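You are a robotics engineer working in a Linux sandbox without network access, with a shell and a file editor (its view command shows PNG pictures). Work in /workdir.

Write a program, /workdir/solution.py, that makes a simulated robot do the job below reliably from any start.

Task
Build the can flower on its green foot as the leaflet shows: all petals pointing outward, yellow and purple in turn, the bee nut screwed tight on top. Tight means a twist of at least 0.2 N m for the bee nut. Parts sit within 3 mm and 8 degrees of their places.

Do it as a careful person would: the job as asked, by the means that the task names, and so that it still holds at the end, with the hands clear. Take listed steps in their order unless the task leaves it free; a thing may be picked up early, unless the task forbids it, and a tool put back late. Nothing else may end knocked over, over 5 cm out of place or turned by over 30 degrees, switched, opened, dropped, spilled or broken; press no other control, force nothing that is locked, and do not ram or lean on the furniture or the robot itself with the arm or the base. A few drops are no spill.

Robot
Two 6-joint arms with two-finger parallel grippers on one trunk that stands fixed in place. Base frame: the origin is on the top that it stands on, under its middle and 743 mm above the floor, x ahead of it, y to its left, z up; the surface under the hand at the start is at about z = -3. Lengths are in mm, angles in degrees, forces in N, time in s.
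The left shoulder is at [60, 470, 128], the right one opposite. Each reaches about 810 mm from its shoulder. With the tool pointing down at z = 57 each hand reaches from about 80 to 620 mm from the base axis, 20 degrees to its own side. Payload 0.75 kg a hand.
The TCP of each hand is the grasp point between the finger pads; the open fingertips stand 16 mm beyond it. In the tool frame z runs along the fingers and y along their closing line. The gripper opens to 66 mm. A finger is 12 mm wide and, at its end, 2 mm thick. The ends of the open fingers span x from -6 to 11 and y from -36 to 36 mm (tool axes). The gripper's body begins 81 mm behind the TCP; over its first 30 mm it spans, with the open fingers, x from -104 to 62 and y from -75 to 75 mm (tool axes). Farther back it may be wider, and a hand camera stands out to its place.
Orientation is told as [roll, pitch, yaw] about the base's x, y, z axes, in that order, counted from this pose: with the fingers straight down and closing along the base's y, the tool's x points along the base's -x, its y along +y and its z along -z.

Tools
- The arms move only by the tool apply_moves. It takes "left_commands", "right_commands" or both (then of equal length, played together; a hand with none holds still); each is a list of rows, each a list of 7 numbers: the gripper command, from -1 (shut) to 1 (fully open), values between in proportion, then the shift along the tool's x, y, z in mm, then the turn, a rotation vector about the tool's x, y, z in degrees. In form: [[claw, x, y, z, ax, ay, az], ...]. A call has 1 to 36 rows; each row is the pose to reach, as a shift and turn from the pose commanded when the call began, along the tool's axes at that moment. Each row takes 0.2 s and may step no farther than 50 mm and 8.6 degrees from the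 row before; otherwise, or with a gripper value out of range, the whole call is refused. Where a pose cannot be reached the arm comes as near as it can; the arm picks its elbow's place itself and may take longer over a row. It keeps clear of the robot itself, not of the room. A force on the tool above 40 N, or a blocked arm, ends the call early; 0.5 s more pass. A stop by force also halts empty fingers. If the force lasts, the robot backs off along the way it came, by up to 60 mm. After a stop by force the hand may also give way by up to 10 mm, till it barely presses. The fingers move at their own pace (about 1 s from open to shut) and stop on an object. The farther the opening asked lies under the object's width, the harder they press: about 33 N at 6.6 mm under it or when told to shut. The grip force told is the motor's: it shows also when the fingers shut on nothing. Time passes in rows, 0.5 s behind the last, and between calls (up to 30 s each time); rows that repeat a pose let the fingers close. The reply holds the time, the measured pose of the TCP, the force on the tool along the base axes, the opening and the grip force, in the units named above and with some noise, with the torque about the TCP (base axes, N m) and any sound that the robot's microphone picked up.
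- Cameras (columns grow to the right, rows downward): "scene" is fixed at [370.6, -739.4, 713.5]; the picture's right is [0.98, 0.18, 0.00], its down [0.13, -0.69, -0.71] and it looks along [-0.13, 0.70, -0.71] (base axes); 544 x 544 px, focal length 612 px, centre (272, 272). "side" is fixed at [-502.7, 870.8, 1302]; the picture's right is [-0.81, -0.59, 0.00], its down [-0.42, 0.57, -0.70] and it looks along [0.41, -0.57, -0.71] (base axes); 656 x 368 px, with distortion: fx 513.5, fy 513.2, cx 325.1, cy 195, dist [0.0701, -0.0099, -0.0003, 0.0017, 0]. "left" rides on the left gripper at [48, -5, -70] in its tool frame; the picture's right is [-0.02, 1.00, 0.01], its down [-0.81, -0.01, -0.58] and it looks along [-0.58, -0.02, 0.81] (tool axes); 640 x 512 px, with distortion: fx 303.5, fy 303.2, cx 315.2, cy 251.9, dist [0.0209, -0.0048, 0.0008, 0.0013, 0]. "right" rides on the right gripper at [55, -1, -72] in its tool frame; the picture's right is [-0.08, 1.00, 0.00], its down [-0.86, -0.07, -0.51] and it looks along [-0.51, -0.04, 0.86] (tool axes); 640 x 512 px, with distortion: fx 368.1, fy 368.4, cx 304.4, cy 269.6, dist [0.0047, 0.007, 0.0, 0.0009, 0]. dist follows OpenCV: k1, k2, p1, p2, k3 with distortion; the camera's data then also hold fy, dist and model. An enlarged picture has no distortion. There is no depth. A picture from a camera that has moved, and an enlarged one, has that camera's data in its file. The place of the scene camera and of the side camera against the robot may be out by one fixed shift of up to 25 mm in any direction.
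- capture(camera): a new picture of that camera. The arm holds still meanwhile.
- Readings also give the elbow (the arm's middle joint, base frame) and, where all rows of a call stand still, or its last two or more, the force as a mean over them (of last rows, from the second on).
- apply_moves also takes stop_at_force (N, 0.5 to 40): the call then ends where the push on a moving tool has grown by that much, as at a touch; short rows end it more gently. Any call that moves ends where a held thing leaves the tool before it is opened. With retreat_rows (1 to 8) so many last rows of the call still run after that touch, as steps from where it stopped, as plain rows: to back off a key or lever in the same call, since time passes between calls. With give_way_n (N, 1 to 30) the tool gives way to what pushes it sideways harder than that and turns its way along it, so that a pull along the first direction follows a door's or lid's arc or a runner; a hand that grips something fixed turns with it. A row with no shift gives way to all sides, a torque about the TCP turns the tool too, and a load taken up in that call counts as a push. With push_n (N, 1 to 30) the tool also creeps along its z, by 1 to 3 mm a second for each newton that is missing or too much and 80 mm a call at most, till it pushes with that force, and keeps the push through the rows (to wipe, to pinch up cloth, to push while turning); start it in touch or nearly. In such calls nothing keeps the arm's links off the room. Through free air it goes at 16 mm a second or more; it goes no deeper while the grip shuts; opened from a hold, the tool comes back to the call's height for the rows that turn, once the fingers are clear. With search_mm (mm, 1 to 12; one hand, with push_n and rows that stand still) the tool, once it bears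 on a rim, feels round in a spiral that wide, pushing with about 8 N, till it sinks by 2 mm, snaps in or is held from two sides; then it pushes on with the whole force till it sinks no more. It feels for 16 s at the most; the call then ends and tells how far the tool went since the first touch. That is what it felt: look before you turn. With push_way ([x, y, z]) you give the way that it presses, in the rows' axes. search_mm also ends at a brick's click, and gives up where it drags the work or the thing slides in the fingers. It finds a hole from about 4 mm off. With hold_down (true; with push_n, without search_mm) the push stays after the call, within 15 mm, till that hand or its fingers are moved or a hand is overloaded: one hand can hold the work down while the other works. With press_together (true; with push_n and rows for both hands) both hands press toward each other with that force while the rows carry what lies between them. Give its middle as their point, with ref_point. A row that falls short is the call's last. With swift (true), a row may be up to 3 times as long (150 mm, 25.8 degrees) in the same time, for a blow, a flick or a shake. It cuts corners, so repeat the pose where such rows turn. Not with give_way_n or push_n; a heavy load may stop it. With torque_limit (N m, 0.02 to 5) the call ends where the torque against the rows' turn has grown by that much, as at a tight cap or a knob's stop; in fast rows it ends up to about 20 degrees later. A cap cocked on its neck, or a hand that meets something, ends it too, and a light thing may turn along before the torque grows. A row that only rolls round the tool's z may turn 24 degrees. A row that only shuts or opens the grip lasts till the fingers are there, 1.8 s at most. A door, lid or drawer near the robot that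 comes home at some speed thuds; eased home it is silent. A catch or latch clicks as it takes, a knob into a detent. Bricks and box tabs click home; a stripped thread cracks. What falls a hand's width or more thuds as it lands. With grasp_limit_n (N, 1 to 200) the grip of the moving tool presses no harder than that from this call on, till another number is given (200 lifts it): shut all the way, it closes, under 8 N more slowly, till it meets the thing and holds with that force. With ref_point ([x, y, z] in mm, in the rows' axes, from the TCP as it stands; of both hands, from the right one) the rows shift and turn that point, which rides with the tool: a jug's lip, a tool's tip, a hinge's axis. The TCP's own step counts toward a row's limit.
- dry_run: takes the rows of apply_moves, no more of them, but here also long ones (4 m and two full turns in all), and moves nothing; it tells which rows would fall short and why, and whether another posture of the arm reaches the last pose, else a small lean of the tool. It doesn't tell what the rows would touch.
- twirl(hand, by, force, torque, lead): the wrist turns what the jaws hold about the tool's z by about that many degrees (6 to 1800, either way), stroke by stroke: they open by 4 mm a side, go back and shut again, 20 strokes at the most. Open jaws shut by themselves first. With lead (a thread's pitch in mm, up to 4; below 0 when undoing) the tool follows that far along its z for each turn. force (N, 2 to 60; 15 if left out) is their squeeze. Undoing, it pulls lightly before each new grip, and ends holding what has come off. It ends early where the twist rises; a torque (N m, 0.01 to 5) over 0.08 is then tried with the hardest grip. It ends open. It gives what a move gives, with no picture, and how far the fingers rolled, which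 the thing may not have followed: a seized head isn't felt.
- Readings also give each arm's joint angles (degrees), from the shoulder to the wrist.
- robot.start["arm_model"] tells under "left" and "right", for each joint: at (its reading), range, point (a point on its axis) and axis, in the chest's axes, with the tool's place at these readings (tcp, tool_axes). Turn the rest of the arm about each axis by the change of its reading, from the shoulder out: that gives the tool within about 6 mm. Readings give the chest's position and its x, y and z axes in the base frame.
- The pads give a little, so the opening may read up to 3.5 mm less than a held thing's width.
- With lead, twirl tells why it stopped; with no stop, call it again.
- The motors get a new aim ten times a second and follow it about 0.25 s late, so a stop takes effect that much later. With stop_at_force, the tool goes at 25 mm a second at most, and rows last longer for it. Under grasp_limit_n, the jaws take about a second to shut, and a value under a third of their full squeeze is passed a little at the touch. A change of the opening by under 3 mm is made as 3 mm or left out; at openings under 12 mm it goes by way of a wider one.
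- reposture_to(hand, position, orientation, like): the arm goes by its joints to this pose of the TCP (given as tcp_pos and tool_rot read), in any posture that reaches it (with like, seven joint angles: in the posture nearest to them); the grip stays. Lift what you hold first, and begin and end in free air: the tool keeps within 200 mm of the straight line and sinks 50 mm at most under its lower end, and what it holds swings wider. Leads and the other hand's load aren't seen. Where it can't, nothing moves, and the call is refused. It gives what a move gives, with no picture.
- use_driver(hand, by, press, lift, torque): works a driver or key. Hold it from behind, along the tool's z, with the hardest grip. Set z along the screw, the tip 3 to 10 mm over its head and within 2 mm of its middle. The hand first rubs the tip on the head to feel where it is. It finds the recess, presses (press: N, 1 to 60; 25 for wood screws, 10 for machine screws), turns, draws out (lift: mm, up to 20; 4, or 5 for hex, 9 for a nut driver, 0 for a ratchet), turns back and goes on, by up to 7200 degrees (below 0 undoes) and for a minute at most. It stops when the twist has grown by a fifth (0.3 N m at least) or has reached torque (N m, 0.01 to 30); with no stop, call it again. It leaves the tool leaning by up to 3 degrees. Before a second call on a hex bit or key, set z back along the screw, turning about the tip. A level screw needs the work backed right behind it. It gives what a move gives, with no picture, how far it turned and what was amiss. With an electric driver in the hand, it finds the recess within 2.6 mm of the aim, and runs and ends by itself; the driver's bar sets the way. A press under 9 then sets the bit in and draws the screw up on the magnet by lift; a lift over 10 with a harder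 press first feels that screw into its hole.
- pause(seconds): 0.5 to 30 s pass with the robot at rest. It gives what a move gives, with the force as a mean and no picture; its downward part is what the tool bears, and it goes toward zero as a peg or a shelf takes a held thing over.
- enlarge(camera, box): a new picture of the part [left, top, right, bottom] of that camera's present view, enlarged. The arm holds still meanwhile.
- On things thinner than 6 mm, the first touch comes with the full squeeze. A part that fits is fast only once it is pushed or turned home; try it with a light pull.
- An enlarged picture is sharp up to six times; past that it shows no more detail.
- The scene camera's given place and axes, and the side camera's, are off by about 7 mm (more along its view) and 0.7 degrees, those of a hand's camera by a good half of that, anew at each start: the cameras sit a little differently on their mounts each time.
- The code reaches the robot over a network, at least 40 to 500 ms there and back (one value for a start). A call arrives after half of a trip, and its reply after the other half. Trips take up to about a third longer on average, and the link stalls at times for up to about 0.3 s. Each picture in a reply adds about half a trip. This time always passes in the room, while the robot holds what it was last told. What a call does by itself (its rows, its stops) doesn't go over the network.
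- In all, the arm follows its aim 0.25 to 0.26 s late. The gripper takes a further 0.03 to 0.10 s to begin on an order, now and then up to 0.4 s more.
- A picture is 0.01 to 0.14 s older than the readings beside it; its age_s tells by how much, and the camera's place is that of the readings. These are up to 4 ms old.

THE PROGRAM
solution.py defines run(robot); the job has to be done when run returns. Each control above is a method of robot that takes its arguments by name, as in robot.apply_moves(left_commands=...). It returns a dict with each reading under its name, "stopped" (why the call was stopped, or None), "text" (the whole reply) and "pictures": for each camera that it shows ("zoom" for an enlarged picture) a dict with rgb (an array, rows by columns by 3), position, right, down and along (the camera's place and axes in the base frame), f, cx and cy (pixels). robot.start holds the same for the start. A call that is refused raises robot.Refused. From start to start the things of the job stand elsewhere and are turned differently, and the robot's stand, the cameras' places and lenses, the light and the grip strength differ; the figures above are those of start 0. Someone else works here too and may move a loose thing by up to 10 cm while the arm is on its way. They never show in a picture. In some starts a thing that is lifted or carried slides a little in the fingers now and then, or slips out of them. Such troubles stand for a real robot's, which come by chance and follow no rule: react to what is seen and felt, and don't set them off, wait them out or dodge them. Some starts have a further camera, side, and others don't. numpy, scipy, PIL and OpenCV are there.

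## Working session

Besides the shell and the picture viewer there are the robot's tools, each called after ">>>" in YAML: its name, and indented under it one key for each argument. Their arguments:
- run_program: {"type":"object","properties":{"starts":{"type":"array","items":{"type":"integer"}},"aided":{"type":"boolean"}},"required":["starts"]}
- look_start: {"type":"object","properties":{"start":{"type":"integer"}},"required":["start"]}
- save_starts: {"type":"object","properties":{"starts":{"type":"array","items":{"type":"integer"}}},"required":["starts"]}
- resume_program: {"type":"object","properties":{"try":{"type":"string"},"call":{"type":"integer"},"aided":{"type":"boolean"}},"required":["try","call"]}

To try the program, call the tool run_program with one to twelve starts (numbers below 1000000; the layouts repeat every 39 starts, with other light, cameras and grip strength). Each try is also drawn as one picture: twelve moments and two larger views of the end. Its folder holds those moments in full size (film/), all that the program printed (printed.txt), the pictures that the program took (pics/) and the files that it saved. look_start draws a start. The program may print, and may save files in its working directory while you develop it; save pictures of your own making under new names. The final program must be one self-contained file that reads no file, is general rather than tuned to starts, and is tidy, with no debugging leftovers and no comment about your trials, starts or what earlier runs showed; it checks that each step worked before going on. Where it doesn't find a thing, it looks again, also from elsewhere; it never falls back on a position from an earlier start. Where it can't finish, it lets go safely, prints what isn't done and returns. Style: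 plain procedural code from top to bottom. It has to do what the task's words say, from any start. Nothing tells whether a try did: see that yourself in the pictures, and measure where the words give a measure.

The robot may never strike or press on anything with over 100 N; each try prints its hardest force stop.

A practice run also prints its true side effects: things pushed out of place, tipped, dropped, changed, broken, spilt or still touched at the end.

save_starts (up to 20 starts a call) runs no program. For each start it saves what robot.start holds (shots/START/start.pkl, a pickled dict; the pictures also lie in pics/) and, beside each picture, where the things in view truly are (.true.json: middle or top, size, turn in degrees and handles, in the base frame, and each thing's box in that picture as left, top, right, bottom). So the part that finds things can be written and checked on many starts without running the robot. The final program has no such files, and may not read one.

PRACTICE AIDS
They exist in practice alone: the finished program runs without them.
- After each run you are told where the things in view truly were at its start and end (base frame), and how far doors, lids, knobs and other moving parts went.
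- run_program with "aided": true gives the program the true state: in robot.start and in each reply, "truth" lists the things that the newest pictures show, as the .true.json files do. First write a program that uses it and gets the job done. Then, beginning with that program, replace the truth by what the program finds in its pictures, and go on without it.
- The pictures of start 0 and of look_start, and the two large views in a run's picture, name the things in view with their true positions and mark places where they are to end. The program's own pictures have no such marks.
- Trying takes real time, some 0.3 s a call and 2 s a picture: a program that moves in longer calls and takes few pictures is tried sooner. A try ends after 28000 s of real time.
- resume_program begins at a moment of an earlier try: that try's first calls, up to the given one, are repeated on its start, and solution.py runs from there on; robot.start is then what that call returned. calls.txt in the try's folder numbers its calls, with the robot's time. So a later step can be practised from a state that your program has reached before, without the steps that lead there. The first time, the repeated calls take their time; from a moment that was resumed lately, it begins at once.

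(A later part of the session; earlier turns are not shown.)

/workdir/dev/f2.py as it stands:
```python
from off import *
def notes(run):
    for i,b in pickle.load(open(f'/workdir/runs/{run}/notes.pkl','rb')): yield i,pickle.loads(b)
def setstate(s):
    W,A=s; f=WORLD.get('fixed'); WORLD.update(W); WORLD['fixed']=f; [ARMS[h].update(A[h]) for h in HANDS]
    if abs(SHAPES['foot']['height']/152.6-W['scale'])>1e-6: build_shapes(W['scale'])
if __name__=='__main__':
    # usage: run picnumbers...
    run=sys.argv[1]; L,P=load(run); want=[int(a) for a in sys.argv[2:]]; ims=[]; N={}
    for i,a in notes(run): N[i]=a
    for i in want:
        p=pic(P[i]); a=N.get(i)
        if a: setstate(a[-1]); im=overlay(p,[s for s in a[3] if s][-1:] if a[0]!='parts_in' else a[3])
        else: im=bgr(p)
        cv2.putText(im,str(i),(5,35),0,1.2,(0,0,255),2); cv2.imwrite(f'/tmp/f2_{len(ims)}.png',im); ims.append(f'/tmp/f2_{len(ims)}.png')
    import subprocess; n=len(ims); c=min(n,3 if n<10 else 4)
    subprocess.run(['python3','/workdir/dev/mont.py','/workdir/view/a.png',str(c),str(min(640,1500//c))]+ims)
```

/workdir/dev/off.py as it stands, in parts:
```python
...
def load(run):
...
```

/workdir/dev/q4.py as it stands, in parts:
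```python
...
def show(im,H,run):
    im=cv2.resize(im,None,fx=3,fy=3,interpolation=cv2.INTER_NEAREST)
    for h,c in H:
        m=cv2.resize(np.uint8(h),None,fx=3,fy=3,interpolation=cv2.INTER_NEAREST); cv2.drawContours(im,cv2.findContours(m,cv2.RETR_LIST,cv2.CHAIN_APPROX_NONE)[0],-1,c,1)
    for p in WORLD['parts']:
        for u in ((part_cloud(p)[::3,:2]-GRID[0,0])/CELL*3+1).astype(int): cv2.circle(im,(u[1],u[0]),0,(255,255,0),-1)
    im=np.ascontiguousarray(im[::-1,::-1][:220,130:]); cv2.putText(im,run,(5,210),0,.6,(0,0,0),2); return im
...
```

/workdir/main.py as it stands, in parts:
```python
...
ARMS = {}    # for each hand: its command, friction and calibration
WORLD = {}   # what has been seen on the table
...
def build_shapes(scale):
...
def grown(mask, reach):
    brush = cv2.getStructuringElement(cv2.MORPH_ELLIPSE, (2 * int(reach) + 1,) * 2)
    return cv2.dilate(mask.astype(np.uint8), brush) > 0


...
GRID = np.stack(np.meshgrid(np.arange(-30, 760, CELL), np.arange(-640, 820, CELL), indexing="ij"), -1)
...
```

```bash
cd /workdir; cat src/10_arm.py src/90_job.py
```

```text
# ---------------------------------------------------------------- the arms

JOINTS = [0, 1, 3, 4, 5, 6]
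UPPER_ARM, FOREARM, HAND_LENGTH = np.array([59.55, 0.0, 300.0]), 300.0, 199.75
LOWEST = np.array([-165.0, -95.0, 26.0, -165.0, 14.0, -170.0])
HIGHEST = np.array([165.0, 66.0, 162.0, 165.0, 121.0, 170.0])
FULL_GAP = 66.0

# The joints stick and slip. For each: its shortest step, and the scatter of its stops.
LEAST_STEP = np.array([0.20, 0.25, 0.40, 0.30, 0.30, 0.30])
SCATTER = np.array([0.07, 0.10, 0.16, 0.11, 0.12, 0.13])
# By how much the joints' sag and friction differ from posture to posture.
WANDER = np.array([0.05, 0.15, 0.15, 0.10, 0.10, 0.10, 0.03, 0.10, 0.08, 0.05, 0.05, 0.05])
STIFFNESS = np.array([0.65, 3.9, 3.4, 1.15, 0.55, 0.15])  # N m for each degree
SHOULDER = np.eye(6)[1]


def set_up_arms(robot):
    LINK.update(robot=robot, last=robot.start)
    for hand in HANDS:
        model = robot.start["arm_model"][hand]
        side = np.sign(model["axis"][0][2])
        ARMS[hand] = dict(
            shoulder=np.add(model["point"][1], np.round(robot.start["chest position"])),
            signs=np.array([side, 1, 1, side, 1, side]), offsets=np.zeros(6), gap=FULL_GAP, load=None,
            friction=np.zeros(12), shake=0.0, casts=[], finger_score=0.0)
        forget_command(hand)
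        mount = inv(read_pose(hand)) @ camera_frame(robot.start["pictures"][hand])
        ARMS[hand].update(told_mount=mount, sighted_mount=mount, mount=mount, lens=lens_of(robot.start["pictures"][hand]))


def forget_command(hand):
    """Takes the commanded pose, which the robot does not tell, to lie somewhere near the one that is read."""
    ARMS[hand].update(command=read_pose(hand), doubt=np.diag(np.r_[5, 5, 7, 0.6, 0.6, 0.4, WANDER] ** 2))


def read_pose(hand):
    turned = Rotation.from_euler("xyz", LINK["last"][hand + "_tool_rot"], degrees=True).as_matrix()
    return frame(turned, LINK["last"][hand + "_tcp_pos"]) @ turn("y", 180)


def camera_frame(picture):
    axes = np.array([picture["right"], picture["down"], picture["along"]]).T
    return frame(Rotation.from_matrix(axes).as_matrix(), picture["position"])


def lens_of(picture):
    return dict(focal=picture["f"], centre=np.array([picture["cx"], picture["cy"]]) - 0.5,
                size=np.array(np.shape(picture["rgb"])[1::-1]))


def other(hand):
    return HANDS[1 - HANDS.index(hand)]


def forward(hand, joints):
    q = joints * ARMS[hand]["signs"]
    elbow = shift(*ARMS[hand]["shoulder"]) @ turn("z", q[0]) @ turn("y", q[1]) @ shift(*UPPER_ARM)
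    wrist = elbow @ turn("y", q[2]) @ shift(z=FOREARM) @ turn("z", q[3]) @ turn("y", q[4])
    return wrist @ turn("z", q[5]) @ shift(z=HAND_LENGTH)


def inverse(hand, poses):
    """The joint angles, elbow up, for one pose or for a stack of them."""
    poses = np.asarray(poses)
    x, y, z = np.moveaxis(poses[..., :3, 3] - HAND_LENGTH * poses[..., :3, 2] - ARMS[hand]["shoulder"], -1, 0)
    upper, crook = norm(UPPER_ARM), np.arctan2(UPPER_ARM[0], UPPER_ARM[2])
    bend = np.arccos(np.clip((x * x + y * y + z * z - upper ** 2 - FOREARM ** 2) / (2 * upper * FOREARM), -1, 1))
    waist = np.arctan2(y, x)
    lean = np.arctan2(np.hypot(x, y), z) - np.arctan2(FOREARM * np.sin(bend), upper + FOREARM * np.cos(bend))
    forearm = Rotation.from_euler("ZY", np.stack([waist, lean + bend], -1)).as_matrix()
    rest = np.swapaxes(forearm, -1, -2) @ poses[..., :3, :3]
    joints = [waist, lean - crook, bend + crook, np.arctan2(rest[..., 1, 2], rest[..., 0, 2]),
              np.arccos(np.clip(rest[..., 2, 2], -1, 1)), np.arctan2(rest[..., 2, 1], -rest[..., 2, 0])]
    return np.degrees(np.stack(joints, -1)) * ARMS[hand]["signs"]


def joints_for(hand, poses):
    """The joint readings at which the tool truly has these poses."""
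    return wrap(inverse(hand, poses) - ARMS[hand]["offsets"])


def pose_at(hand, joints):
    return forward(hand, joints + ARMS[hand]["offsets"])


def joint_room(joints):
    return np.minimum(joints - LOWEST, HIGHEST - joints).min(-1)


def jacobian(hand, joints):
    back = inv(forward(hand, joints))
    return np.stack([six_of(back @ forward(hand, joints + step)) * 100 for step in np.eye(6) / 100], 1)


def read_joints(hand):
    """The joint readings, made finer by the reading of the tool's pose."""
    joints = np.array(LINK["last"][hand + "_joint angles"])[JOINTS]
    slope = jacobian(hand, joints)
    rest = six_of(inv(forward(hand, joints)) @ read_pose(hand))
    return joints + np.linalg.solve(slope.T @ slope + np.eye(6), slope.T @ rest)


def tool_pose(hand):
    return pose_at(hand, read_joints(hand))


def finger_gap(hand):
    return LINK["last"][hand + "_finger_gap"]


def coming_gap(hand):
    """The opening that the fingers have, or take with the next move."""
    return finger_gap(hand) if ARMS[hand]["load"] else ARMS[hand]["gap"]


def call(name, **arguments):
    try:
        reply = getattr(LINK["robot"], name)(**arguments)
    except LINK["robot"].Refused as refusal:
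        raise Setback(f"{name} was refused: {refusal}") from None
    if "left_tcp_pos" in reply:
        LINK["last"] = reply
    return reply


def send(hand, poses, last_gap=None, **options):
    """Plays commanded poses as rows, and keeps track of where the command stands."""
    arm = ARMS[hand]
    gaps = [arm["gap"]] * (len(poses) - 1) + [arm["gap"] if last_gap is None else last_gap]
    for first in range(0, len(poses), 36):
        batch, back = list(zip(poses, gaps))[first:first + 36], inv(arm["command"])
        rows = [np.r_[2 * gap / FULL_GAP - 1, six_of(back @ pose)].tolist() for pose, gap in batch]
        reply = call("apply_moves", **{hand + "_commands": rows}, **options)
        arm["command"], arm["gap"] = batch[-1]
        if reply["stopped"] or "out of reach" in reply["text"]:
            for side in HANDS:
                forget_command(side)
            raise Setback(reply["stopped"] or "the arm fell short")


def order_for(hand, joints, way):
    """What to command for the joints to stop at these readings, each sliding the given way or left slack."""
    lean, crook, twist, bend = np.radians(joints[1:5])
    load = 0.15 * np.cos(lean) + 0.75 * np.sin(lean) + np.sin(lean + crook) * (0.45 + 0.15 * np.cos(bend)) \
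        + 0.15 * np.cos(lean + crook) * np.sin(bend) * np.cos(twist)
    sag, drag = ARMS[hand]["friction"].reshape(2, 6) + [[0, 1.17 * load, 0.45, 0, 0, 0],
                                                        [0.1, 0.2 + 0.67 * abs(load), 0.4, 0.18, 0.2, 0.16]]
    return joints - sag + drag * way


def follow(hand, path, rest=1, free=True, **options):
    """Leads the joints along a path. The move is free if it is to touch nothing at its end."""
    arm, start = ARMS[hand], read_joints(hand)
    kept = np.r_[np.ones(6), np.full(12, np.exp(-norm(path[-1] - start) / 150 - 0.01))]
    arm["friction"] = arm["friction"] * kept[6:]
    arm["doubt"] = arm["doubt"] * np.outer(kept, kept) + np.diag(np.r_[np.zeros(6), WANDER] ** 2 * (1 - kept ** 2))
    reach, swing = (140.0, 24.0) if options.get("swift") else (48.0, 8.3)
    stretch, poses, shake = np.zeros(6), [arm["command"]], arm["shake"]
    for joints, step in zip(path, np.diff([start, *path], axis=0)):
        stretch = np.where(step * stretch < 0, 0, stretch) + step
        pose = forward(hand, order_for(hand, joints, np.clip(stretch / 0.1, -1, 1)))
        shake = 0.6 * shake + 0.025 * norm((pose - poses[-1])[:3, 3])
        poses += straight(poses[-1], pose, reach, swing)
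    arm["shake"] = shake
    send(hand, poses[1:] + poses[-1:] * rest, **options)
    if free and rest:
        slide = read_joints(hand) - path[-1] + stretch
        learn_friction(hand, np.where(np.abs(stretch) >= LEAST_STEP, np.sign(stretch), np.sign(slide) * (np.abs(slide) > 0.2)))


def learn_friction(hand, way):
    """Learns from where the sliding joints stopped how the command truly stands, and how they sag and drag."""
    arm, joints = ARMS[hand], read_joints(hand)
    orders = inverse(hand, [nudge(step) @ arm["command"] for step in np.eye(7, 6) / 100])
    slopes = np.c_[100 * wrap(orders[:6] - orders[6]).T, np.eye(6), -np.diag(way)] * np.abs(way)[:, None]
    miss = wrap(order_for(hand, joints, way) - orders[6]) * np.abs(way)
    shaking = np.diag(np.r_[np.full(3, 0.7 + arm["shake"]), np.zeros(15)] ** 2)
    expected = slopes @ (arm["doubt"] + shaking) @ slopes.T + np.diag(SCATTER ** 2)
    gain = arm["doubt"] @ slopes.T @ inv(expected)
    surprise = max(1.0, np.sqrt(miss @ inv(expected) @ miss) / 6)
    change = gain @ miss / surprise
    arm.update(command=nudge(change[:6]) @ arm["command"], friction=arm["friction"] + change[6:],
               doubt=(arm["doubt"] - gain @ expected @ gain.T) * min(surprise, 2) ** 2)


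def glide(hand, goal, step=12.0, rest=1, free=True):
    """Moves the tool in a straight line."""
    path = joints_for(hand, straight(tool_pose(hand), goal, step))
    if joint_room(path).min() < -3 or np.abs(np.diff([read_joints(hand), *path], axis=0)).max() > 45:
        raise Setback("the way is out of reach")
    follow(hand, path, rest, free)


def step_joints(hand, change, free=True):
    """Moves some joints and leaves the others stuck. Too short a step takes a run-up."""
    start = read_joints(hand)
    run_up = start - 1.3 * LEAST_STEP * np.sign(change) * (np.abs(change) < LEAST_STEP)
    count = int(np.clip(np.abs(start + change - run_up).max() / 0.45, 1, 5))
    path = [run_up] * (2 if np.any(run_up != start) else 0)
    follow(hand, path + list(np.linspace(run_up, start + change, count + 1)[1:]), free=free)


def sinking_way(hand, joints, point):
    """How a point that rides with the tool moves for one degree of the shoulder."""
    return moved(pose_at(hand, joints + SHOULDER / 2), point) - moved(pose_at(hand, joints - SHOULDER / 2), point)


def poised(hand, goal, point, rise):
    """The tool pose from which the shoulder alone lowers a point by so much to where the goal puts it."""
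    joints = joints_for(hand, goal)
    return pose_at(hand, joints + SHOULDER * rise / sinking_way(hand, joints, point)[2])


def miss_of(hand, goal, point):
    """How far a point that rides with the tool lies from where the goal puts it."""
    return moved(tool_pose(hand), point) - moved(goal, point)


def aiming_errors(hand, joints, goal, point, across):
    """The errors across the shoulder's way, in height and in turn, as shares of what will do."""
    pose, way = pose_at(hand, joints), sinking_way(hand, joints, point)
    miss = moved(pose, point) - moved(goal, point)
    return np.r_[(miss - way * miss[2] / way[2])[:2] / across, miss[2] / 2.2, six_of(inv(goal) @ pose)[3:] / 2.0]


def settle(hand, goal, point, across):
    """Brings a point that rides with the tool to where the goal puts it, by as few joints as will do."""
    subsets = [np.array(subset) for subset in itertools.product((0, 1), repeat=6) if any(subset)]
    for number in itertools.count():
        joints = read_joints(hand)
        errors = aiming_errors(hand, joints, goal, point, across)
        if max(norm(errors[:2]), abs(errors[2]), norm(errors[3:])) < 1 + 0.2 * max(number - 4, 0):
            return
        if number > 10:
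            forget_command(hand)
            raise Setback("the arm does not settle")
        slopes = np.stack([aiming_errors(hand, joints + step, goal, point, across) - errors for step in np.eye(6) / 10], 1) * 10
        changes = [-np.linalg.solve(slopes.T @ slopes * np.outer(subset, subset) + 0.01 * np.eye(6), errors @ slopes * subset)
                   for subset in subsets]
        costs = [norm(errors + slopes @ change) ** 2 + norm(slopes * SCATTER * subset) ** 2
                 + 0.25 * np.sum(subset * (np.abs(change) < LEAST_STEP)) for subset, change in zip(subsets, changes)]
        step_joints(hand, changes[np.argmin(costs)] * subsets[np.argmin(costs)])


def dip(hand, goal, point, free=True):
    """Lowers a point that rides with the tool to the goal's height by the shoulder. Tells how far it stays short."""
    rate = sinking_way(hand, read_joints(hand), point)[2]
    step_joints(hand, SHOULDER * -miss_of(hand, goal, point)[2] / rate, free)
    return miss_of(hand, goal, point)[2]


def set_gap(hand, gap):
    """Moves the fingers, with all joints left slack in the middles of their dead bands."""
    arm = ARMS[hand]
    slack = straight(arm["command"], forward(hand, order_for(hand, read_joints(hand), 0)), 48.0, 8.3)
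    send(hand, slack + slack[-1:], last_gap=gap)


def swing_path(hand, start, end):
    """A straight way in joint space, in steps of one row."""
    poses = [forward(hand, start + (end - start) * t) for t in np.linspace(0, 1, 7)]
    steps = np.array([six_of(inv(a) @ b) for a, b in zip(poses, poses[1:])])
    count = int(6 * max(norm(steps[:, :3], axis=1).max() / 45, norm(steps[:, 3:], axis=1).max() / 16)) + 1
    return [start + (end - start) * t for t in np.arange(1, count + 1) / count]




# ---------------------------------------------------------------- the job

ORDER = ["foot"] + STACK[:4] + 6 * ["large petal"] + STACK[4:6] + 6 * ["small petal"] + STACK[6:]
PATIENCE = 40  # steps in a row that bring the flower no further
VAIN_SEARCHES = 4


def kinds_due():
    """The kinds of the parts that the flower still lacks, in the leaflet's order."""
    due = list(ORDER)
    for part in parts_that_are("built"):
        if part["kind"] in due:
            due.remove(part["kind"])
    return due


def goals_for(part):
    return slot_goals(part) if "petal" in part["kind"] else rod_goals(len(stacked()))


def is_awkward(part):
    """Whether this is a petal that does not lie upright, or is not held by its knob."""
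    if "petal" in part["kind"] and part["state"] == "held":
        return by_blade(part["grasp"]) or moved(part["grasp"], FINGERTIP)[2] < 0
    return "petal" in part["kind"] and part["pose"][2, 2] < 0.6


def in_the_way(part):
    """Whether the flower will spread over this part, or hem it in, before its turn comes."""
    kind, pose = part["kind"], part["pose"]
    if kind == kinds_due()[0] or part["removals"] > 1 or norm((pose - foot()["pose"])[:2, 3]) > 220:
        return False
    level = max(level + ("petal" in kind) for level, ring in enumerate(STACK) if kind in (ring, PETAL_OF.get(ring)))
    flower = flower_to_come(level)
    if cKDTree(np.vstack(flower)[:, :2], balanced_tree=False).query(part_cloud(part)[::5, :2])[0].min() < 8:
        return True
    grasps, own = grasps_for(kind)
    return start_costs(part, grasps, own, flower).min() > start_costs(part, grasps, own).min() + 2.5


def free_of_flower(part):
    return obstacles(part, [circle(radius, 0, 90) + foot()["pose"][:3, 3] - 30 * UP for radius in (50, 80, 110)])


def next_move():
    """The part to deal with now, and its next move. Parts in the way go first, then those that lie awkwardly."""
    kind = kinds_due()[0]
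    if not parts_that_are("held") and kind in ("leaves", "large disc"):
        for part in filter(in_the_way, parts_that_are("loose")):
            move = plan(part, table_places(part, free_of_flower(part)), regrasp=False)
            if move:
                return part, move
    if not parts_that_are("held") and len(stacked()) < 3 and not nut_can_be_turned(rod_top()):
        move = foot_move()
        if move:
            return foot(), move
    if not parts_that_are("held") and "petal" in kind:
        share_out_slots(parts_that_are("loose", kind=kind))
    parts = parts_that_are("held") or sorted(parts_that_are("loose", kind=kind), key=lambda part: (
        len(part["failed"]) // 3, not is_awkward(part), norm((part["pose"] - foot()["pose"])[:2, 3]) / 200 - part["effort"]))
    for part in parts:
        move = plan(part, goals_for(part) + (meeting_places(part) if is_awkward(part) else []))
        if move:
            return part, move
        part["setbacks"] += 3
    for near in parts_that_are("loose") if not parts_that_are("held") else ():
        if near["kind"] != kind and near["removals"] < 2 and norm(middle_of(near) - middle_of(parts[0])) < 90:
            move = plan(near, table_places(near, free_of_flower(near)), regrasp=False)
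            if move:
                return near, move
    if parts[0]["state"] == "loose" and parts[0]["setbacks"] > 8:
        move = rough_move(parts[0])
        if move:
            return parts[0], move
        if parts[0]["setbacks"] > 14:
            lose(parts[0])
    raise Setback(f"there is no way to get a {kind} to its place")


def carry_out(part, move):
    """Makes one move with a part. If that fails, moves like it become dearer."""
    hand, place = move["hand"], move["place"]
    part["failed"].append((hand, (part if part["state"] == "loose" else place)["pose"] @ move["grasp"]))
    part["setbacks"] = part["setbacks"] + 1 if part["state"] == "held" else 0
    if part["state"] == "loose":
        pick(hand, part, move["grasp"])
    elif part["kind"] == "foot":
        slide_foot(hand, move["grasp"], place)
    elif "taker" in place:
        hand_over(hand, part, place)
    elif "slot" in place:
        plant(hand, part, place)
    elif "level" in place and part["kind"] == "bee":
        start_nut(hand, part)
    elif "level" in place:
        thread(hand, part, place)
    else:
        put_down(hand, part, place)
    part["failed"].pop()


def note_slip(hand):
    """Books that a part has left the fingers. Right over its place, it may have dropped into it."""
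    part = ARMS[hand]["load"]
    tool, pose = let_go(hand, part, "lost"), part["pose"]
    for place in goals_for(part) if part["kind"] == kinds_due()[0] else ():
        if norm((place["pose"] - pose)[:2, 3]) < 6 and angle_between(place["pose"][:3, 0], pose[:3, 0]) < 7.5:
            part.update(state="built", pose=place["pose"], slot=place.get("slot"), level=place.get("level"))
            return confirm(hand, part, tool)
    raise Setback(f"the {part['kind']} has slipped out of the fingers")


def unchecked_petals():
    """The petals of the highest disc that have not been seen in place since the last part was added."""
    count = len(parts_that_are("built"))
    return [petal for petal in parts_that_are("built", kind=PETAL_OF.get(anchor()["kind"], "none")) if petal["checked"] < count]


def take_step():
    """Does the next thing that is to be done."""
    kind = (kinds_due() + [None])[0]
    for hand in HANDS:
        part = ARMS[hand]["load"]
        if part and has_slipped(hand):
            return note_slip(hand)
        if part and (part["kind"] != kind or part["setbacks"] > 3):
            part["removals"] += 1
            return set_aside(hand, free_of_flower(part))
    if not kind and stacked()[-1]["twist"] < TIGHT:
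        return screw_nut(stacked()[-1])
    if kind in ("spacer", "small disc", "dome", None) and unchecked_petals():
        return inspect(unchecked_petals())
    for part in parts_that_are("loose", kind="foot"):
        return part.update(state="built", pose=levelled("foot", part["pose"]))
    for sort in wanted() if not parts_that_are("held") else ():
        if sort not in WORLD["sought"] or sort[0] == kind and not parts_that_are("loose", kind=kind):
            return search(sort)
    return carry_out(*next_move())


def work_left():
    """What is still to be done, in words."""
    if kinds_due():
        return kinds_due() + ["tightening the nut"]
    return ["tightening the nut"] * (stacked()[-1]["twist"] < TIGHT) or ["the last check"] * bool(unchecked_petals())


def build_flower():
    least, idle = len(work_left()), 0
    while work_left() and idle < PATIENCE and len(WORLD["sought"]) < VAIN_SEARCHES:
        attempt(take_step)
        least, idle = min(least, len(work_left())), idle + 1 if len(work_left()) >= least else 0


def clear_hands():
    """Lays down what is still held, and parks the hands."""
    for hand in 3 * HANDS:
        if ARMS[hand]["load"]:
            attempt(set_aside, hand, free_of_flower(ARMS[hand]["load"]))
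    for hand in HANDS:
        attempt(travel, hand, PARKED)


def run(robot):
    begin(robot)
    survey()
    build_flower()
    clear_hands()
    if work_left():
        print(f"Not done: {', '.join(work_left())}.")
    else:
        print(f"The flower is built; the wrist read {stacked()[-1]['twist']} N m at the nut.")
```

```bash
cd /workdir; cat dev/q4.py dev/p4.py dev/q3.py dev/ed.py dev/q1.py; ls /tmp/votes_*
```

```text
from off import *
def survey_pics(run):
    L,P=load(run); f=sorted(glob.glob(f'/workdir/runs/{run}/state_*.pkl'),key=lambda f:int(f.split('_')[-1][:-4]))[0]
    W,A=pickle.load(open(f,'rb')); WORLD.update(W); ARMS.update(A); build_shapes(W['scale']); n=int(f.split('_')[-1][:-4])
    k=sum('npic' in e[2] for e in L[:n+1])
    return [pic(p) for p in P[:k] if list(p['box'])==[0,0,640,512]]
def votes(V):
    views,hidden=np.zeros((2,*GRID.shape[:2]))
    for p in V:
        bare=grown(table_mask(p),2); parts,fingers=grown(parts_mask(p,WORLD['parts']),9),grown(finger_mask(p),8)
        views+=on_grid(p,~parts&~fingers,0); hidden+=on_grid(p,~parts&~fingers&~bare,0)
    return views,hidden
def show(im,H,run):
    im=cv2.resize(im,None,fx=3,fy=3,interpolation=cv2.INTER_NEAREST)
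    for h,c in H:
        m=cv2.resize(np.uint8(h),None,fx=3,fy=3,interpolation=cv2.INTER_NEAREST); cv2.drawContours(im,cv2.findContours(m,cv2.RETR_LIST,cv2.CHAIN_APPROX_NONE)[0],-1,c,1)
    for p in WORLD['parts']:
        for u in ((part_cloud(p)[::3,:2]-GRID[0,0])/CELL*3+1).astype(int): cv2.circle(im,(u[1],u[0]),0,(255,255,0),-1)
    im=np.ascontiguousarray(im[::-1,::-1][:220,130:]); cv2.putText(im,run,(5,210),0,.6,(0,0,0),2); return im
if __name__=='__main__':
    O=[]
    for run in sys.argv[1:]:
        v,h=votes(survey_pics(run)); pickle.dump((v,h),open(f'/tmp/votes_{run}.pkl','wb')); b=(v-h).astype(int)
        pal=np.array([[0,0,0],[160,60,0],[0,150,0],[0,200,220],[190,190,190],[255,255,255]],np.uint8); im=pal[np.minimum(b,5)]; im[v==0]=(90,0,90)
        O.append(show(im,[(WORLD['heights']>15,(0,0,255))],run))
    cv2.imwrite('/workdir/view/a.png',np.vstack([np.hstack(O[i:i+2]) for i in range(0,len(O),2)]))
from i3 import *
def why(p):
    kind=p['kind']; G,own=grasps_for(kind)
    pl=dict(pose=p['pose'],rises=(max(.3-lowest_point(p),0),16.),cost=0.); c=reach_costs(pl,G)
    print(p['pose'][:3,3],p['pose'][:3,2],round(lowest_point(p),1),np.isfinite(c).sum(1),start_costs(p,G,own).min())
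    tree=obstacles(p); R=[]
    for h,i in zip(*np.where(np.isfinite(c))):
        t=np.concatenate(tool_ways(pl,G[i:i+1])); m,r=arm_balls(HANDS[h],t,grip_width(kind)+PLAY); e=ball_room(m,r,tree,12.)/np.minimum(1.2+.35*r,6); k=np.unravel_index(e.argmin(),e.shape)
        R.append((e.min(),desc(dict(cost=own[i],hand=HANDS[h],grasp=G[i],steps=0)),m[k].round(),r[k[1]].round(1)))
    for r in sorted(R,key=lambda r:-r[0])[:3]: print('   ',round(r[0],2),*r[1:])
    t=time.time(); print(desc(plan(p,goals_for(p)+(meeting_places(p) if is_awkward(p) else []))),round(time.time()-t,1))
if __name__=='__main__':
    a=at_pic(int(sys.argv[2]))
    for s in a[3]:
        take_in(s); why([p for p in parts_that_are('loose') if same_part(p,s,12)][0])
    drawmap('/workdir/view/a.png')
from p4 import *
at_pic(int(sys.argv[2])); p=parts_that_are('loose',kind='bee')[0]; print(kinds_due(),rod_top(),[(h,len(stroke_for(h,upright_grasp(4.5),rod_top()))) for h in HANDS]); p['setbacks']=0
why(p); G,own=grasps_for('bee'); tree=obstacles(p)
for g in goals_for(p)[:1]:
    c=reach_costs(g,G); print(g['hands'],g['rises'],np.isfinite(c).sum(1),np.isfinite(with_crowding(c,g,G,grip_width('bee')+PLAY,tree)).sum(1))
print(np.array(free_spots(p,tree)))
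for pl in table_places(p,tree)[::12]:
    c=reach_costs(pl,G); w=with_crowding(c,pl,G,grip_width('bee')+PLAY,tree); print(pl['pose'][:3,3].round(),np.isfinite(c).sum(1),np.isfinite(w).sum(1),np.isfinite(w[:,own==0]).sum(1))
def sub(f,a,b):
    f='/workdir/src/'+f if '/' not in f else f
    s=open(f).read(); assert s.count(a)==1,(f,a,s.count(a)); open(f,'w').write(s.replace(a,b))
import re,glob,numpy as np
R=[]
for f in sorted(glob.glob('/workdir/runs/0[345]*/dbg.txt')):
    if int(f.split('/')[-2][:3])<38: continue
    L=open(f).read().split('\n')
    for i,l in enumerate(L):
        m=re.search(r'MOVE (.*?) (\w+) loose \[(.*?)\] tilt (\d+) \S+ (\w) az (\S+) lean (\S+)',l)
        if not m: continue
        d=[];out='';sl=None
        for k in L[i+1:i+16]:
            if 'MOVE' in k: break
            n=re.search(r'dip\s+(\S+) \[(.*?)\]',k)
            if n: d.append(float(n.group(2).split()[2]))
            if 'not held' in k: out='FAIL'
            if 'SETBACK' in k: break
            n=re.search(r'in_hand.*gap \S+ \[(.*?)\] \[(.*?)\]',k)
            if n: sl=np.linalg.norm([float(x) for x in n.group(2).split()]); break
        if d: R.append((f.split('/')[-2],m.group(1),m.group(3),int(m.group(4)),m.group(5),float(m.group(6)),float(m.group(7)),d,out,sl))
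print(len(R),np.bincount([len(r[7]) for r in R]))
for n in range(3):
    a=np.array([r[7][n:n+2] for r in R if len(r[7])>n+1]); print(n,len(a),a.mean(0).round(2),a.std(0).round(2),np.polyfit(a[:,0],a[:,1],1).round(2))
print('first',np.mean([r[7][0] for r in R]),np.std([r[7][0] for r in R]))
for r in R:
    if r[8] or abs(r[7][-1])>1.4: print(*r)
P=[r for r in R if 'petal' in r[1] and r[3]<30]
for lo,hi in ((0,20),(20,40),(40,70),(70,91)):
    for l0,l1 in ((0,20),(20,30),(30,40),(40,90)):
        S=[r for r in P if lo<=abs((r[5]+90)%180-90)<hi and l0<=abs(r[6])<l1]
        if S: print('az',lo,'lean',l0,len(S),sum(bool(r[8]) for r in S),np.percentile([r[9] for r in S if r[9] is not None] or [0],[50,90]).round(1))
/tmp/votes_041_start38.pkl
/tmp/votes_050_start42.pkl
/tmp/votes_050_start44.pkl
/tmp/votes_050_start45.pkl
/tmp/votes_050_start48.pkl
/tmp/votes_051_start49.pkl
/tmp/votes_051_start52.pkl
/tmp/votes_051_start53.pkl
/tmp/votes_051_start57.pkl
/tmp/votes_051_start59.pkl
```

```bash
cd /workdir/dev; export OMP_NUM_THREADS=1; cat > q5.py <<'E'
from q4 import *
O=[]
for f in sorted(glob.glob('/tmp/votes_*.pkl')):
    run=f[11:-4]; v,h=pickle.load(open(f,'rb'))
    s=sorted(glob.glob(f'/workdir/runs/{run}/state_*.pkl'),key=lambda f:int(f.split('_')[-1][:-4]))[0]
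    W,A=pickle.load(open(s,'rb')); WORLD.update(W); ARMS.update(A); build_shapes(W['scale'])
    b=(v-h).astype(int)
    old=grown(~grown(~grown(h>0.45*v,2),9),7)&(GRID[...,0]>430)
    new=grown(~grown(~grown((h>0.45*v)&(v-h<2),2),9),7)&(GRID[...,0]>430)
    pal=np.array([[0,0,0],[160,60,0],[0,150,0],[0,200,220],[190,190,190],[255,255,255]],np.uint8); im=pal[np.minimum(b,5)]; im[v==0]=(90,0,90)
    O.append(show(im,[(old,(0,0,255)),(new,(255,0,255))],run))
cv2.imwrite('/workdir/view/a.png',np.vstack([np.hstack(O[i:i+2]) for i in range(0,len(O),2)]))
E
python3 q5.py
```

```text
(no output)
```

View /workdir/view/a.png

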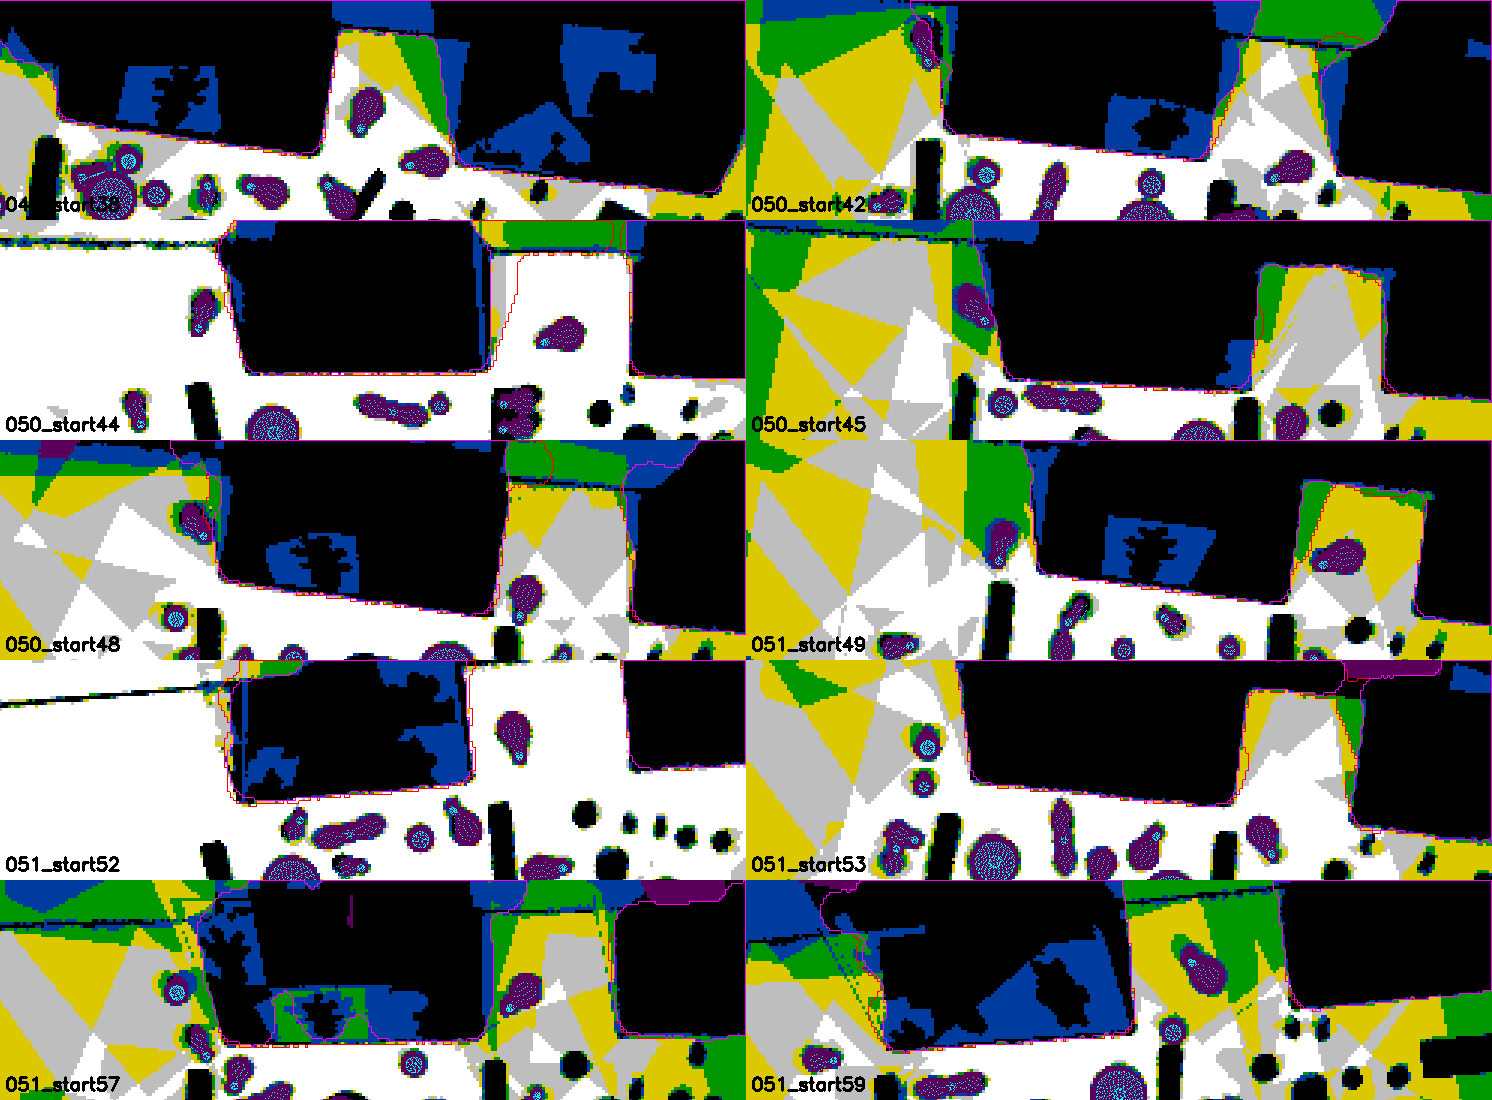

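```bash
cd /workdir/dev; export OMP_NUM_THREADS=1; cat i1.py i3.py | head -60; grep -n "def grown" -A4 ../src/*.py; grep -n "MOVE\|SETBACK" ../runs/051_start49/dbg.txt | sed -n '18,40p' | cut -c1-200
```

```text
from f2 import *
run=sys.argv[1]; L,P=load(run); N=dict(notes(run))
W,A=pickle.load(open(sorted(glob.glob(f'/workdir/runs/{run}/state_*.pkl'))[0],'rb')); WORLD.update(W)
def at_pic(i):
    setstate(N[i][-1])
    for n,k,d,c in L:
        if 'left_tcp_pos' in d: LINK['last']=d
        if d.get('npic')==i+1: break
    return N[i]
def desc(m):
    if not m: return 'NONE'
    g=m['grasp']; return '%.1f %s az %.0f lean %.0f steps %d'%(m['cost'],m['hand'][0],wrap(bearing(g[:3,1])-90),np.degrees(np.arctan2(g[2,0],-g[2,2])),m['steps'])
if __name__=='__main__':
  for i in map(int,sys.argv[2:]):
    a=at_pic(i); part=WORLD['parts'][a[2]]; hand=a[1]; ARMS[hand]['load']=part
    print(moved(part['grasp'],FINGERTIP), part['grasp'][:3,2], part['pose'][:3,3], foot()['pose'][:3,3])
    tree=obstacles(part); g=part['grasp'][None]
    for pl in goals_for(part):
        print(pl['slot'],reach_costs(pl,g).ravel(),[ (joints_for(hand,t[0]).round(), ease(hand,t,grip_width(part['kind'])+PLAY,tree).round(2)) for t in tool_ways(pl,g)])
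    t=time.time(); print(desc(plan(part,goals_for(part))),time.time()-t, np.array(free_spots(part,tree)))
from i1 import *
def last_state(run):
    f=sorted(glob.glob(f'/workdir/runs/{run}/state_*.pkl'),key=lambda f:int(f.split('_')[-1][:-4]))[-1]
    W,A=pickle.load(open(f,'rb')); WORLD.update(W); ARMS.update(A); build_shapes(W['scale'])
def drawmap(f):
    im=np.full((800,1300,3),255,np.uint8)
    def px(P): return np.c_[700-P[:,1],720-P[:,0]].astype(int)
    F=WORLD['fixed']; F=F[np.argsort(F[:,2])]
    for u,z in zip(px(F),F[:,2]): cv2.circle(im,tuple(u),2,(int(max(0,200-3*z)),)*2+(int(min(255,max(z,200-3*z))),),-1)
    for p in parts_that_are('loose','built'):
        for u in px(part_cloud(p)): cv2.circle(im,tuple(u),1,(200,100,0),-1)
    cv2.imwrite(f,im)
if __name__=='__main__':
    last_state(run); kind=kinds_due()[0]; G,own=grasps_for(kind); drawmap('/tmp/map%s.png'%run.split('start')[1])
    for p in parts_that_are('loose',kind=kind):
        pl=dict(pose=p['pose'],rises=(max(.3-lowest_point(p),0),16.),cost=0.); c=reach_costs(pl,G)
        print(p['pose'][:3,3],p['pose'][:3,2],lowest_point(p),np.isfinite(c).sum(1),start_costs(p,G,own).min())
        tree=obstacles(p); R=[]
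        for h,i in zip(*np.where(np.isfinite(c))):
            t=tool_ways(pl,G[i:i+1])[0]; m,r=arm_balls(HANDS[h],t,grip_width(kind)+PLAY); e=ball_room(m,r,tree,12.)[0]/np.minimum(1.2+.35*r,6)
            R.append((e.min(),desc(dict(cost=own[i],hand=HANDS[h],grasp=G[i],steps=0)),m[0,e.argmin()].round(),r[e.argmin()].round(1)))
        for r in sorted(R,key=lambda r:-r[0])[:3]: print('   ',round(r[0],2),*r[1:])
../src/40_pictures.py:49:def grown(mask, reach):
../src/40_pictures.py-50-    brush = cv2.getStructuringElement(cv2.MORPH_ELLIPSE, (2 * int(reach) + 1,) * 2)
../src/40_pictures.py-51-    return cv2.dilate(mask.astype(np.uint8), brush) > 0
../src/40_pictures.py-52-
../src/40_pictures.py-53-
132:[418 581s p211] MOVE large petal yellow loose [ 225. -279.   16.] tilt 0 1.3 r az -180 lean -16 steps 1 3
139:[429 601s p213] MOVE large petal yellow held [ 226. -280.   17.] tilt 0 0.0 r az 179 lean -16 steps 1 3
148:[442 619s p218] MOVE large petal yellow loose [  52. -171.   10.] tilt 23 0.0 r az 0 lean -0 steps 1 5
155:[454 641s p220] MOVE large petal yellow held [  52. -171.   10.] tilt 23 0.0 r az 0 lean 1 steps 1 5
164:[468 662s p225] MOVE large petal purple loose [ 393. -345.   10.] tilt 23 0.2 r az -180 lean 8 steps 1 4
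171:[478 679s p227] MOVE large petal purple held [ 394. -345.   10.] tilt 23 0.1 r az -179 lean 8 steps 1 4
180:[493 702s p232] STEP-SETBACK the large petal is not where it was
184:[508 711s p245] STEP-SETBACK there is no way to get a large petal to its place
185:[508 711s p245] STEP-SETBACK there is no way to get a large petal to its place
186:[508 711s p245] STEP-SETBACK there is no way to get a large petal to its place
187:[508 711s p245] STEP-SETBACK there is no way to get a large petal to its place
188:[508 711s p245] STEP-SETBACK the large petal is not where it was
191:[523 738s p259] STEP-SETBACK there is no way to get a large petal to its place
192:[523 738s p259] STEP-SETBACK there is no way to get a large petal to its place
193:[523 738s p259] STEP-SETBACK there is no way to get a large petal to its place
194:[523 738s p259] STEP-SETBACK there is no way to get a large petal to its place
195:[523 738s p259] STEP-SETBACK the large petal is not where it was
200:[550 781s p284] STEP-SETBACK there is no way to get a large petal to its place
201:[550 781s p284] STEP-SETBACK there is no way to get a large petal to its place
202:[550 781s p284] STEP-SETBACK there is no way to get a large petal to its place
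203:[550 781s p284] STEP-SETBACK there is no way to get a large petal to its place
204:[550 781s p284] STEP-SETBACK the large petal is not where it was
209:[572 819s p304] STEP-SETBACK there is no way to get a large petal to its place
```

```bash
cd /workdir; cat src/30_space.py
```

```text
# ---------------------------------------------------------------- free space

FINGERTIP = np.array([3.6, 0.0, 16.5])
PARKED = np.array([-8.0, -28.0, 104.0, 0.0, 95.0, 0.0])


def finger_section(back):
    """Half the width, the inner face's setback and the thickness of a finger, this far behind its tip."""
    return min(5.1 + 0.35 * back, 29), 0.07 * back, min(2 + 0.42 * back, 24)


def hand_balls(hand, gap):
    """Balls (x, y, z, radius) that fill the hand, in its tool frame."""
    balls = []
    for back, side in itertools.product((1.2, 4, 7.5, 12.5, 19.5, 28.5, 40, 56, 76), (-1, 1)):
        half, setback, thickness = finger_section(back)
        for x in np.linspace(-1, 1, 3) * (half - thickness / 2):
            balls.append([FINGERTIP[0] + x, side * (gap / 2 + setback + thickness / 2), FINGERTIP[2] - back,
                          thickness / 2 + 0.03 * back])
    balls += [[x, y, -93, 21] for x in (-16, 12) for y in np.linspace(-62, 62, 6)]
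    balls += [[*ARMS[hand]["mount"][:3, 3] - [0, 0, 9], 19], [35, 0, -102, 22], [-90, 0, -117, 44], [-52, 0, -120, 30]]
    return np.array(balls + [[-8, 0, z, 42] for z in (-128, -165, -200)])


def load_balls(kind, grasp):
    """Balls on a part that is held with this grasp, in the tool frame."""
    skin = SHAPES[kind]["skin"][:, :3]
    _, sparse = np.unique(np.round(skin / 9), axis=0, return_index=True)
    return np.c_[moved(inv(grasp), skin[sparse]), np.full(len(sparse), 5.0)]


def arm_balls(hand, poses, gap, extra=None):
    """The middles (pose, ball, 3) and the radii of the balls that fill the hand and the forearm."""
    balls = hand_balls(hand, gap) if extra is None else np.vstack([hand_balls(hand, gap), extra])
    middles = np.einsum("kij,nj->kni", poses[:, :3, :3], balls[:, :3]) + poses[:, None, :3, 3]
    joints = inverse(hand, poses) * ARMS[hand]["signs"]
    elbow = Rotation.from_euler("ZY", joints[:, :2], degrees=True).apply(UPPER_ARM) + ARMS[hand]["shoulder"]
    wrist = poses[:, :3, 3] - HAND_LENGTH * poses[:, :3, 2]
    forearm = wrist[:, None] + np.linspace(0.2, 1, 5)[:, None] * (elbow - wrist)[:, None]
    return np.hstack([middles, forearm]), np.r_[balls[:, 3], np.full(5, 42.0)]


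def robot_cloud():
    """Points on the robot's post, and as near to the bases of its arms as it lets a hand come."""
    rings = [circle(55 if z < 95 else 28, z, 32) for z in range(5, 600, 12)]
    for hand in HANDS:
        under = ARMS[hand]["shoulder"] * [1, 1, 0]
        rings += [circle(80 if z < 60 else 100 if z < 130 else 62, z, 44) + under for z in range(5, 175, 12)]
    return np.vstack(rings)


def arm_cloud(hand):
    """Points on a hand and its forearm, as they stand."""
    middles, radii = arm_balls(hand, tool_pose(hand)[None], finger_gap(hand))
    globe = np.vstack([circle(np.sqrt(1 - z * z), z, 10) for z in np.linspace(-0.9, 0.9, 6)])
    return (middles[0, :, None] + radii[:, None, None] * globe).reshape(-1, 3)


def offering_hands():
    """The hand, if any, that holds a part up for the other one to take."""
    return [hand for hand in HANDS if ARMS[hand]["load"] and ARMS[hand]["load"]["state"] == "loose"]


def part_cloud(part):
    return moved(part["pose"], SHAPES[part["kind"]]["skin"][:, :3])


def parts_that_are(*states, kind=None):
    return [part for part in WORLD["parts"] if part["state"] in states and kind in (None, part["kind"])]


def obstacles(left_out=None, added=()):
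    """A search tree of points on all that stands on the table, with a part left out or more points added."""
    clouds = [part_cloud(part) for part in parts_that_are("loose", "built") if part is not left_out]
    return cKDTree(np.vstack([WORLD["fixed"], *clouds, *map(arm_cloud, offering_hands()), *added]), balanced_tree=False)


def ball_room(middles, radii, tree, far):
    """How far each ball is from the table and the obstacles, counted no farther than far."""
    room = np.minimum(middles[..., 2] - WORLD["table"] - radii, far)
    for group in (radii < 8, (radii >= 8) & (radii < 25), radii >= 25):
        distances = tree.query(middles[:, group], distance_upper_bound=radii[group].max() + far)[0]
        room[:, group] = np.minimum(room[:, group], distances - radii[group])
    return room


def clearances(hand, poses, tree):
    """For each tool pose, the least distance from the arm and its load to the table and the obstacles."""
    load = ARMS[hand]["load"]
    extra = load_balls(load["kind"], load["grasp"]) if load else None
    return ball_room(*arm_balls(hand, np.asarray(poses), coming_gap(hand), extra), tree, 24.0).min(1)


def ease(hand, poses, gap, tree):
    """For each tool pose, the room that the arm has, as a share of what it needs for close work."""
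    middles, radii = arm_balls(hand, np.asarray(poses), gap)
    return (ball_room(middles, radii, tree, 12.0) / np.minimum(1.2 + 0.35 * radii, 6)).min(1)


def roomy(hand, poses, gap, tree):
    """Which tool poses are in reach and leave room for all of the arm but its fingers."""
    middles, radii = arm_balls(hand, np.asarray(poses), gap)
    return (joint_room(joints_for(hand, poses)) > 3) & (ball_room(middles, radii, tree, 12.0)[:, radii > 15].min(1) > 4)


def route_room(hand, stops, tree):
    """How much more room a route has than it needs; it needs less near its ends."""
    path = [stops[0]]
    for a, b in zip(stops, stops[1:]):
        path += list(np.linspace(a, b, 2 + int(np.abs((b - a) * [1, 1, 1, 0.5, 0.5, 0.3]).max() / 1.8))[1:])
    poses = np.array([pose_at(hand, joints) for joints in path])
    room = clearances(hand, poses, tree)
    needs = [min(room[end], 8) - 3 + 0.15 * norm(poses[:, :3, 3] - poses[end, :3, 3], axis=1) for end in (0, -1)]
    return (room - np.minimum(np.minimum(*needs), 18)).min()


def raised(joints, rise, fold=0):
    return np.clip(joints + [0, -rise - fold, fold, 0, 0, 0], LOWEST, HIGHEST) if rise or fold else joints


def bent_route(hand, route, tree):
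    """Shifts the stops of a route by trial till it has room."""
    dice, route, room = np.random.default_rng(0), np.array(route), route_room(hand, route, tree)
    for _ in range(300):
        shifts = dice.normal(size=route.shape) * [1, 0.7, 1, 2, 2, 4] * dice.choice([0, 3, 12], (len(route), 1))
        trial = np.vstack([route[0], np.clip(route + shifts, LOWEST, HIGHEST)[1:-1], route[-1]])
        room, route = max((room, route), (route_room(hand, trial, tree), trial), key=lambda pair: pair[0])
        if room >= -1:
            break
    if room < -8:
        raise Setback("there is no free way")
    return route


def travel(hand, goal, rest=2):
    """Swings the arm to these joint readings, over or round what is in the way."""
    if goal is not PARKED and not offering_hands() and np.abs(read_joints(other(hand)) - PARKED)[:3].max() > 8:
        travel(other(hand), PARKED, rest=0)
    start, tree = read_joints(hand), obstacles(added=[arm_cloud(other(hand))])
    if goal is not PARKED and (joint_room(goal) < -3 or clearances(hand, [pose_at(hand, goal)], tree)[0] < -5):
        raise Setback("the arm has no room there")
    routes = [[start, goal]] + [[start, raised((start + goal) / 2, rise), goal] for rise in (4, 9, 15)]
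    backed = [[joints_for(hand, pose_at(hand, end) @ shift(z=-back)) for end in (start, goal)] for back in (35, 80)]
    routes += [[start, first, raised((first + last) / 2, rise), last, goal] for first, last in backed for rise in (0, 9)
               if joint_room(np.array([first, last])).min() > 0 and np.abs([first - start, last - goal]).max() < 40]
    rises = sorted(itertools.product((0, 6, 13, 22), (0, 6, 13, 22), (0, 25)), key=sum)[1:]
    routes += [[start, raised(start, up, fold), raised(goal, down, fold), goal] for up, down, fold in rises]
    routes += [[start, raised(start, up), raised(start, 24, 25), raised(goal, 24, 25), raised(goal, down), goal]
               for up, down in itertools.product((8, 20), repeat=2)]
    route = next((route for route in routes if route_room(hand, route, tree) >= 0), None)
    if route is None:
        route = bent_route(hand, max(routes[4:], key=lambda route: route_room(hand, route, tree)), tree)
    path = [joints for a, b in zip(route, route[1:]) if a is not b for joints in swing_path(hand, a, b)]
    follow(hand, path, rest, swift=True)
```

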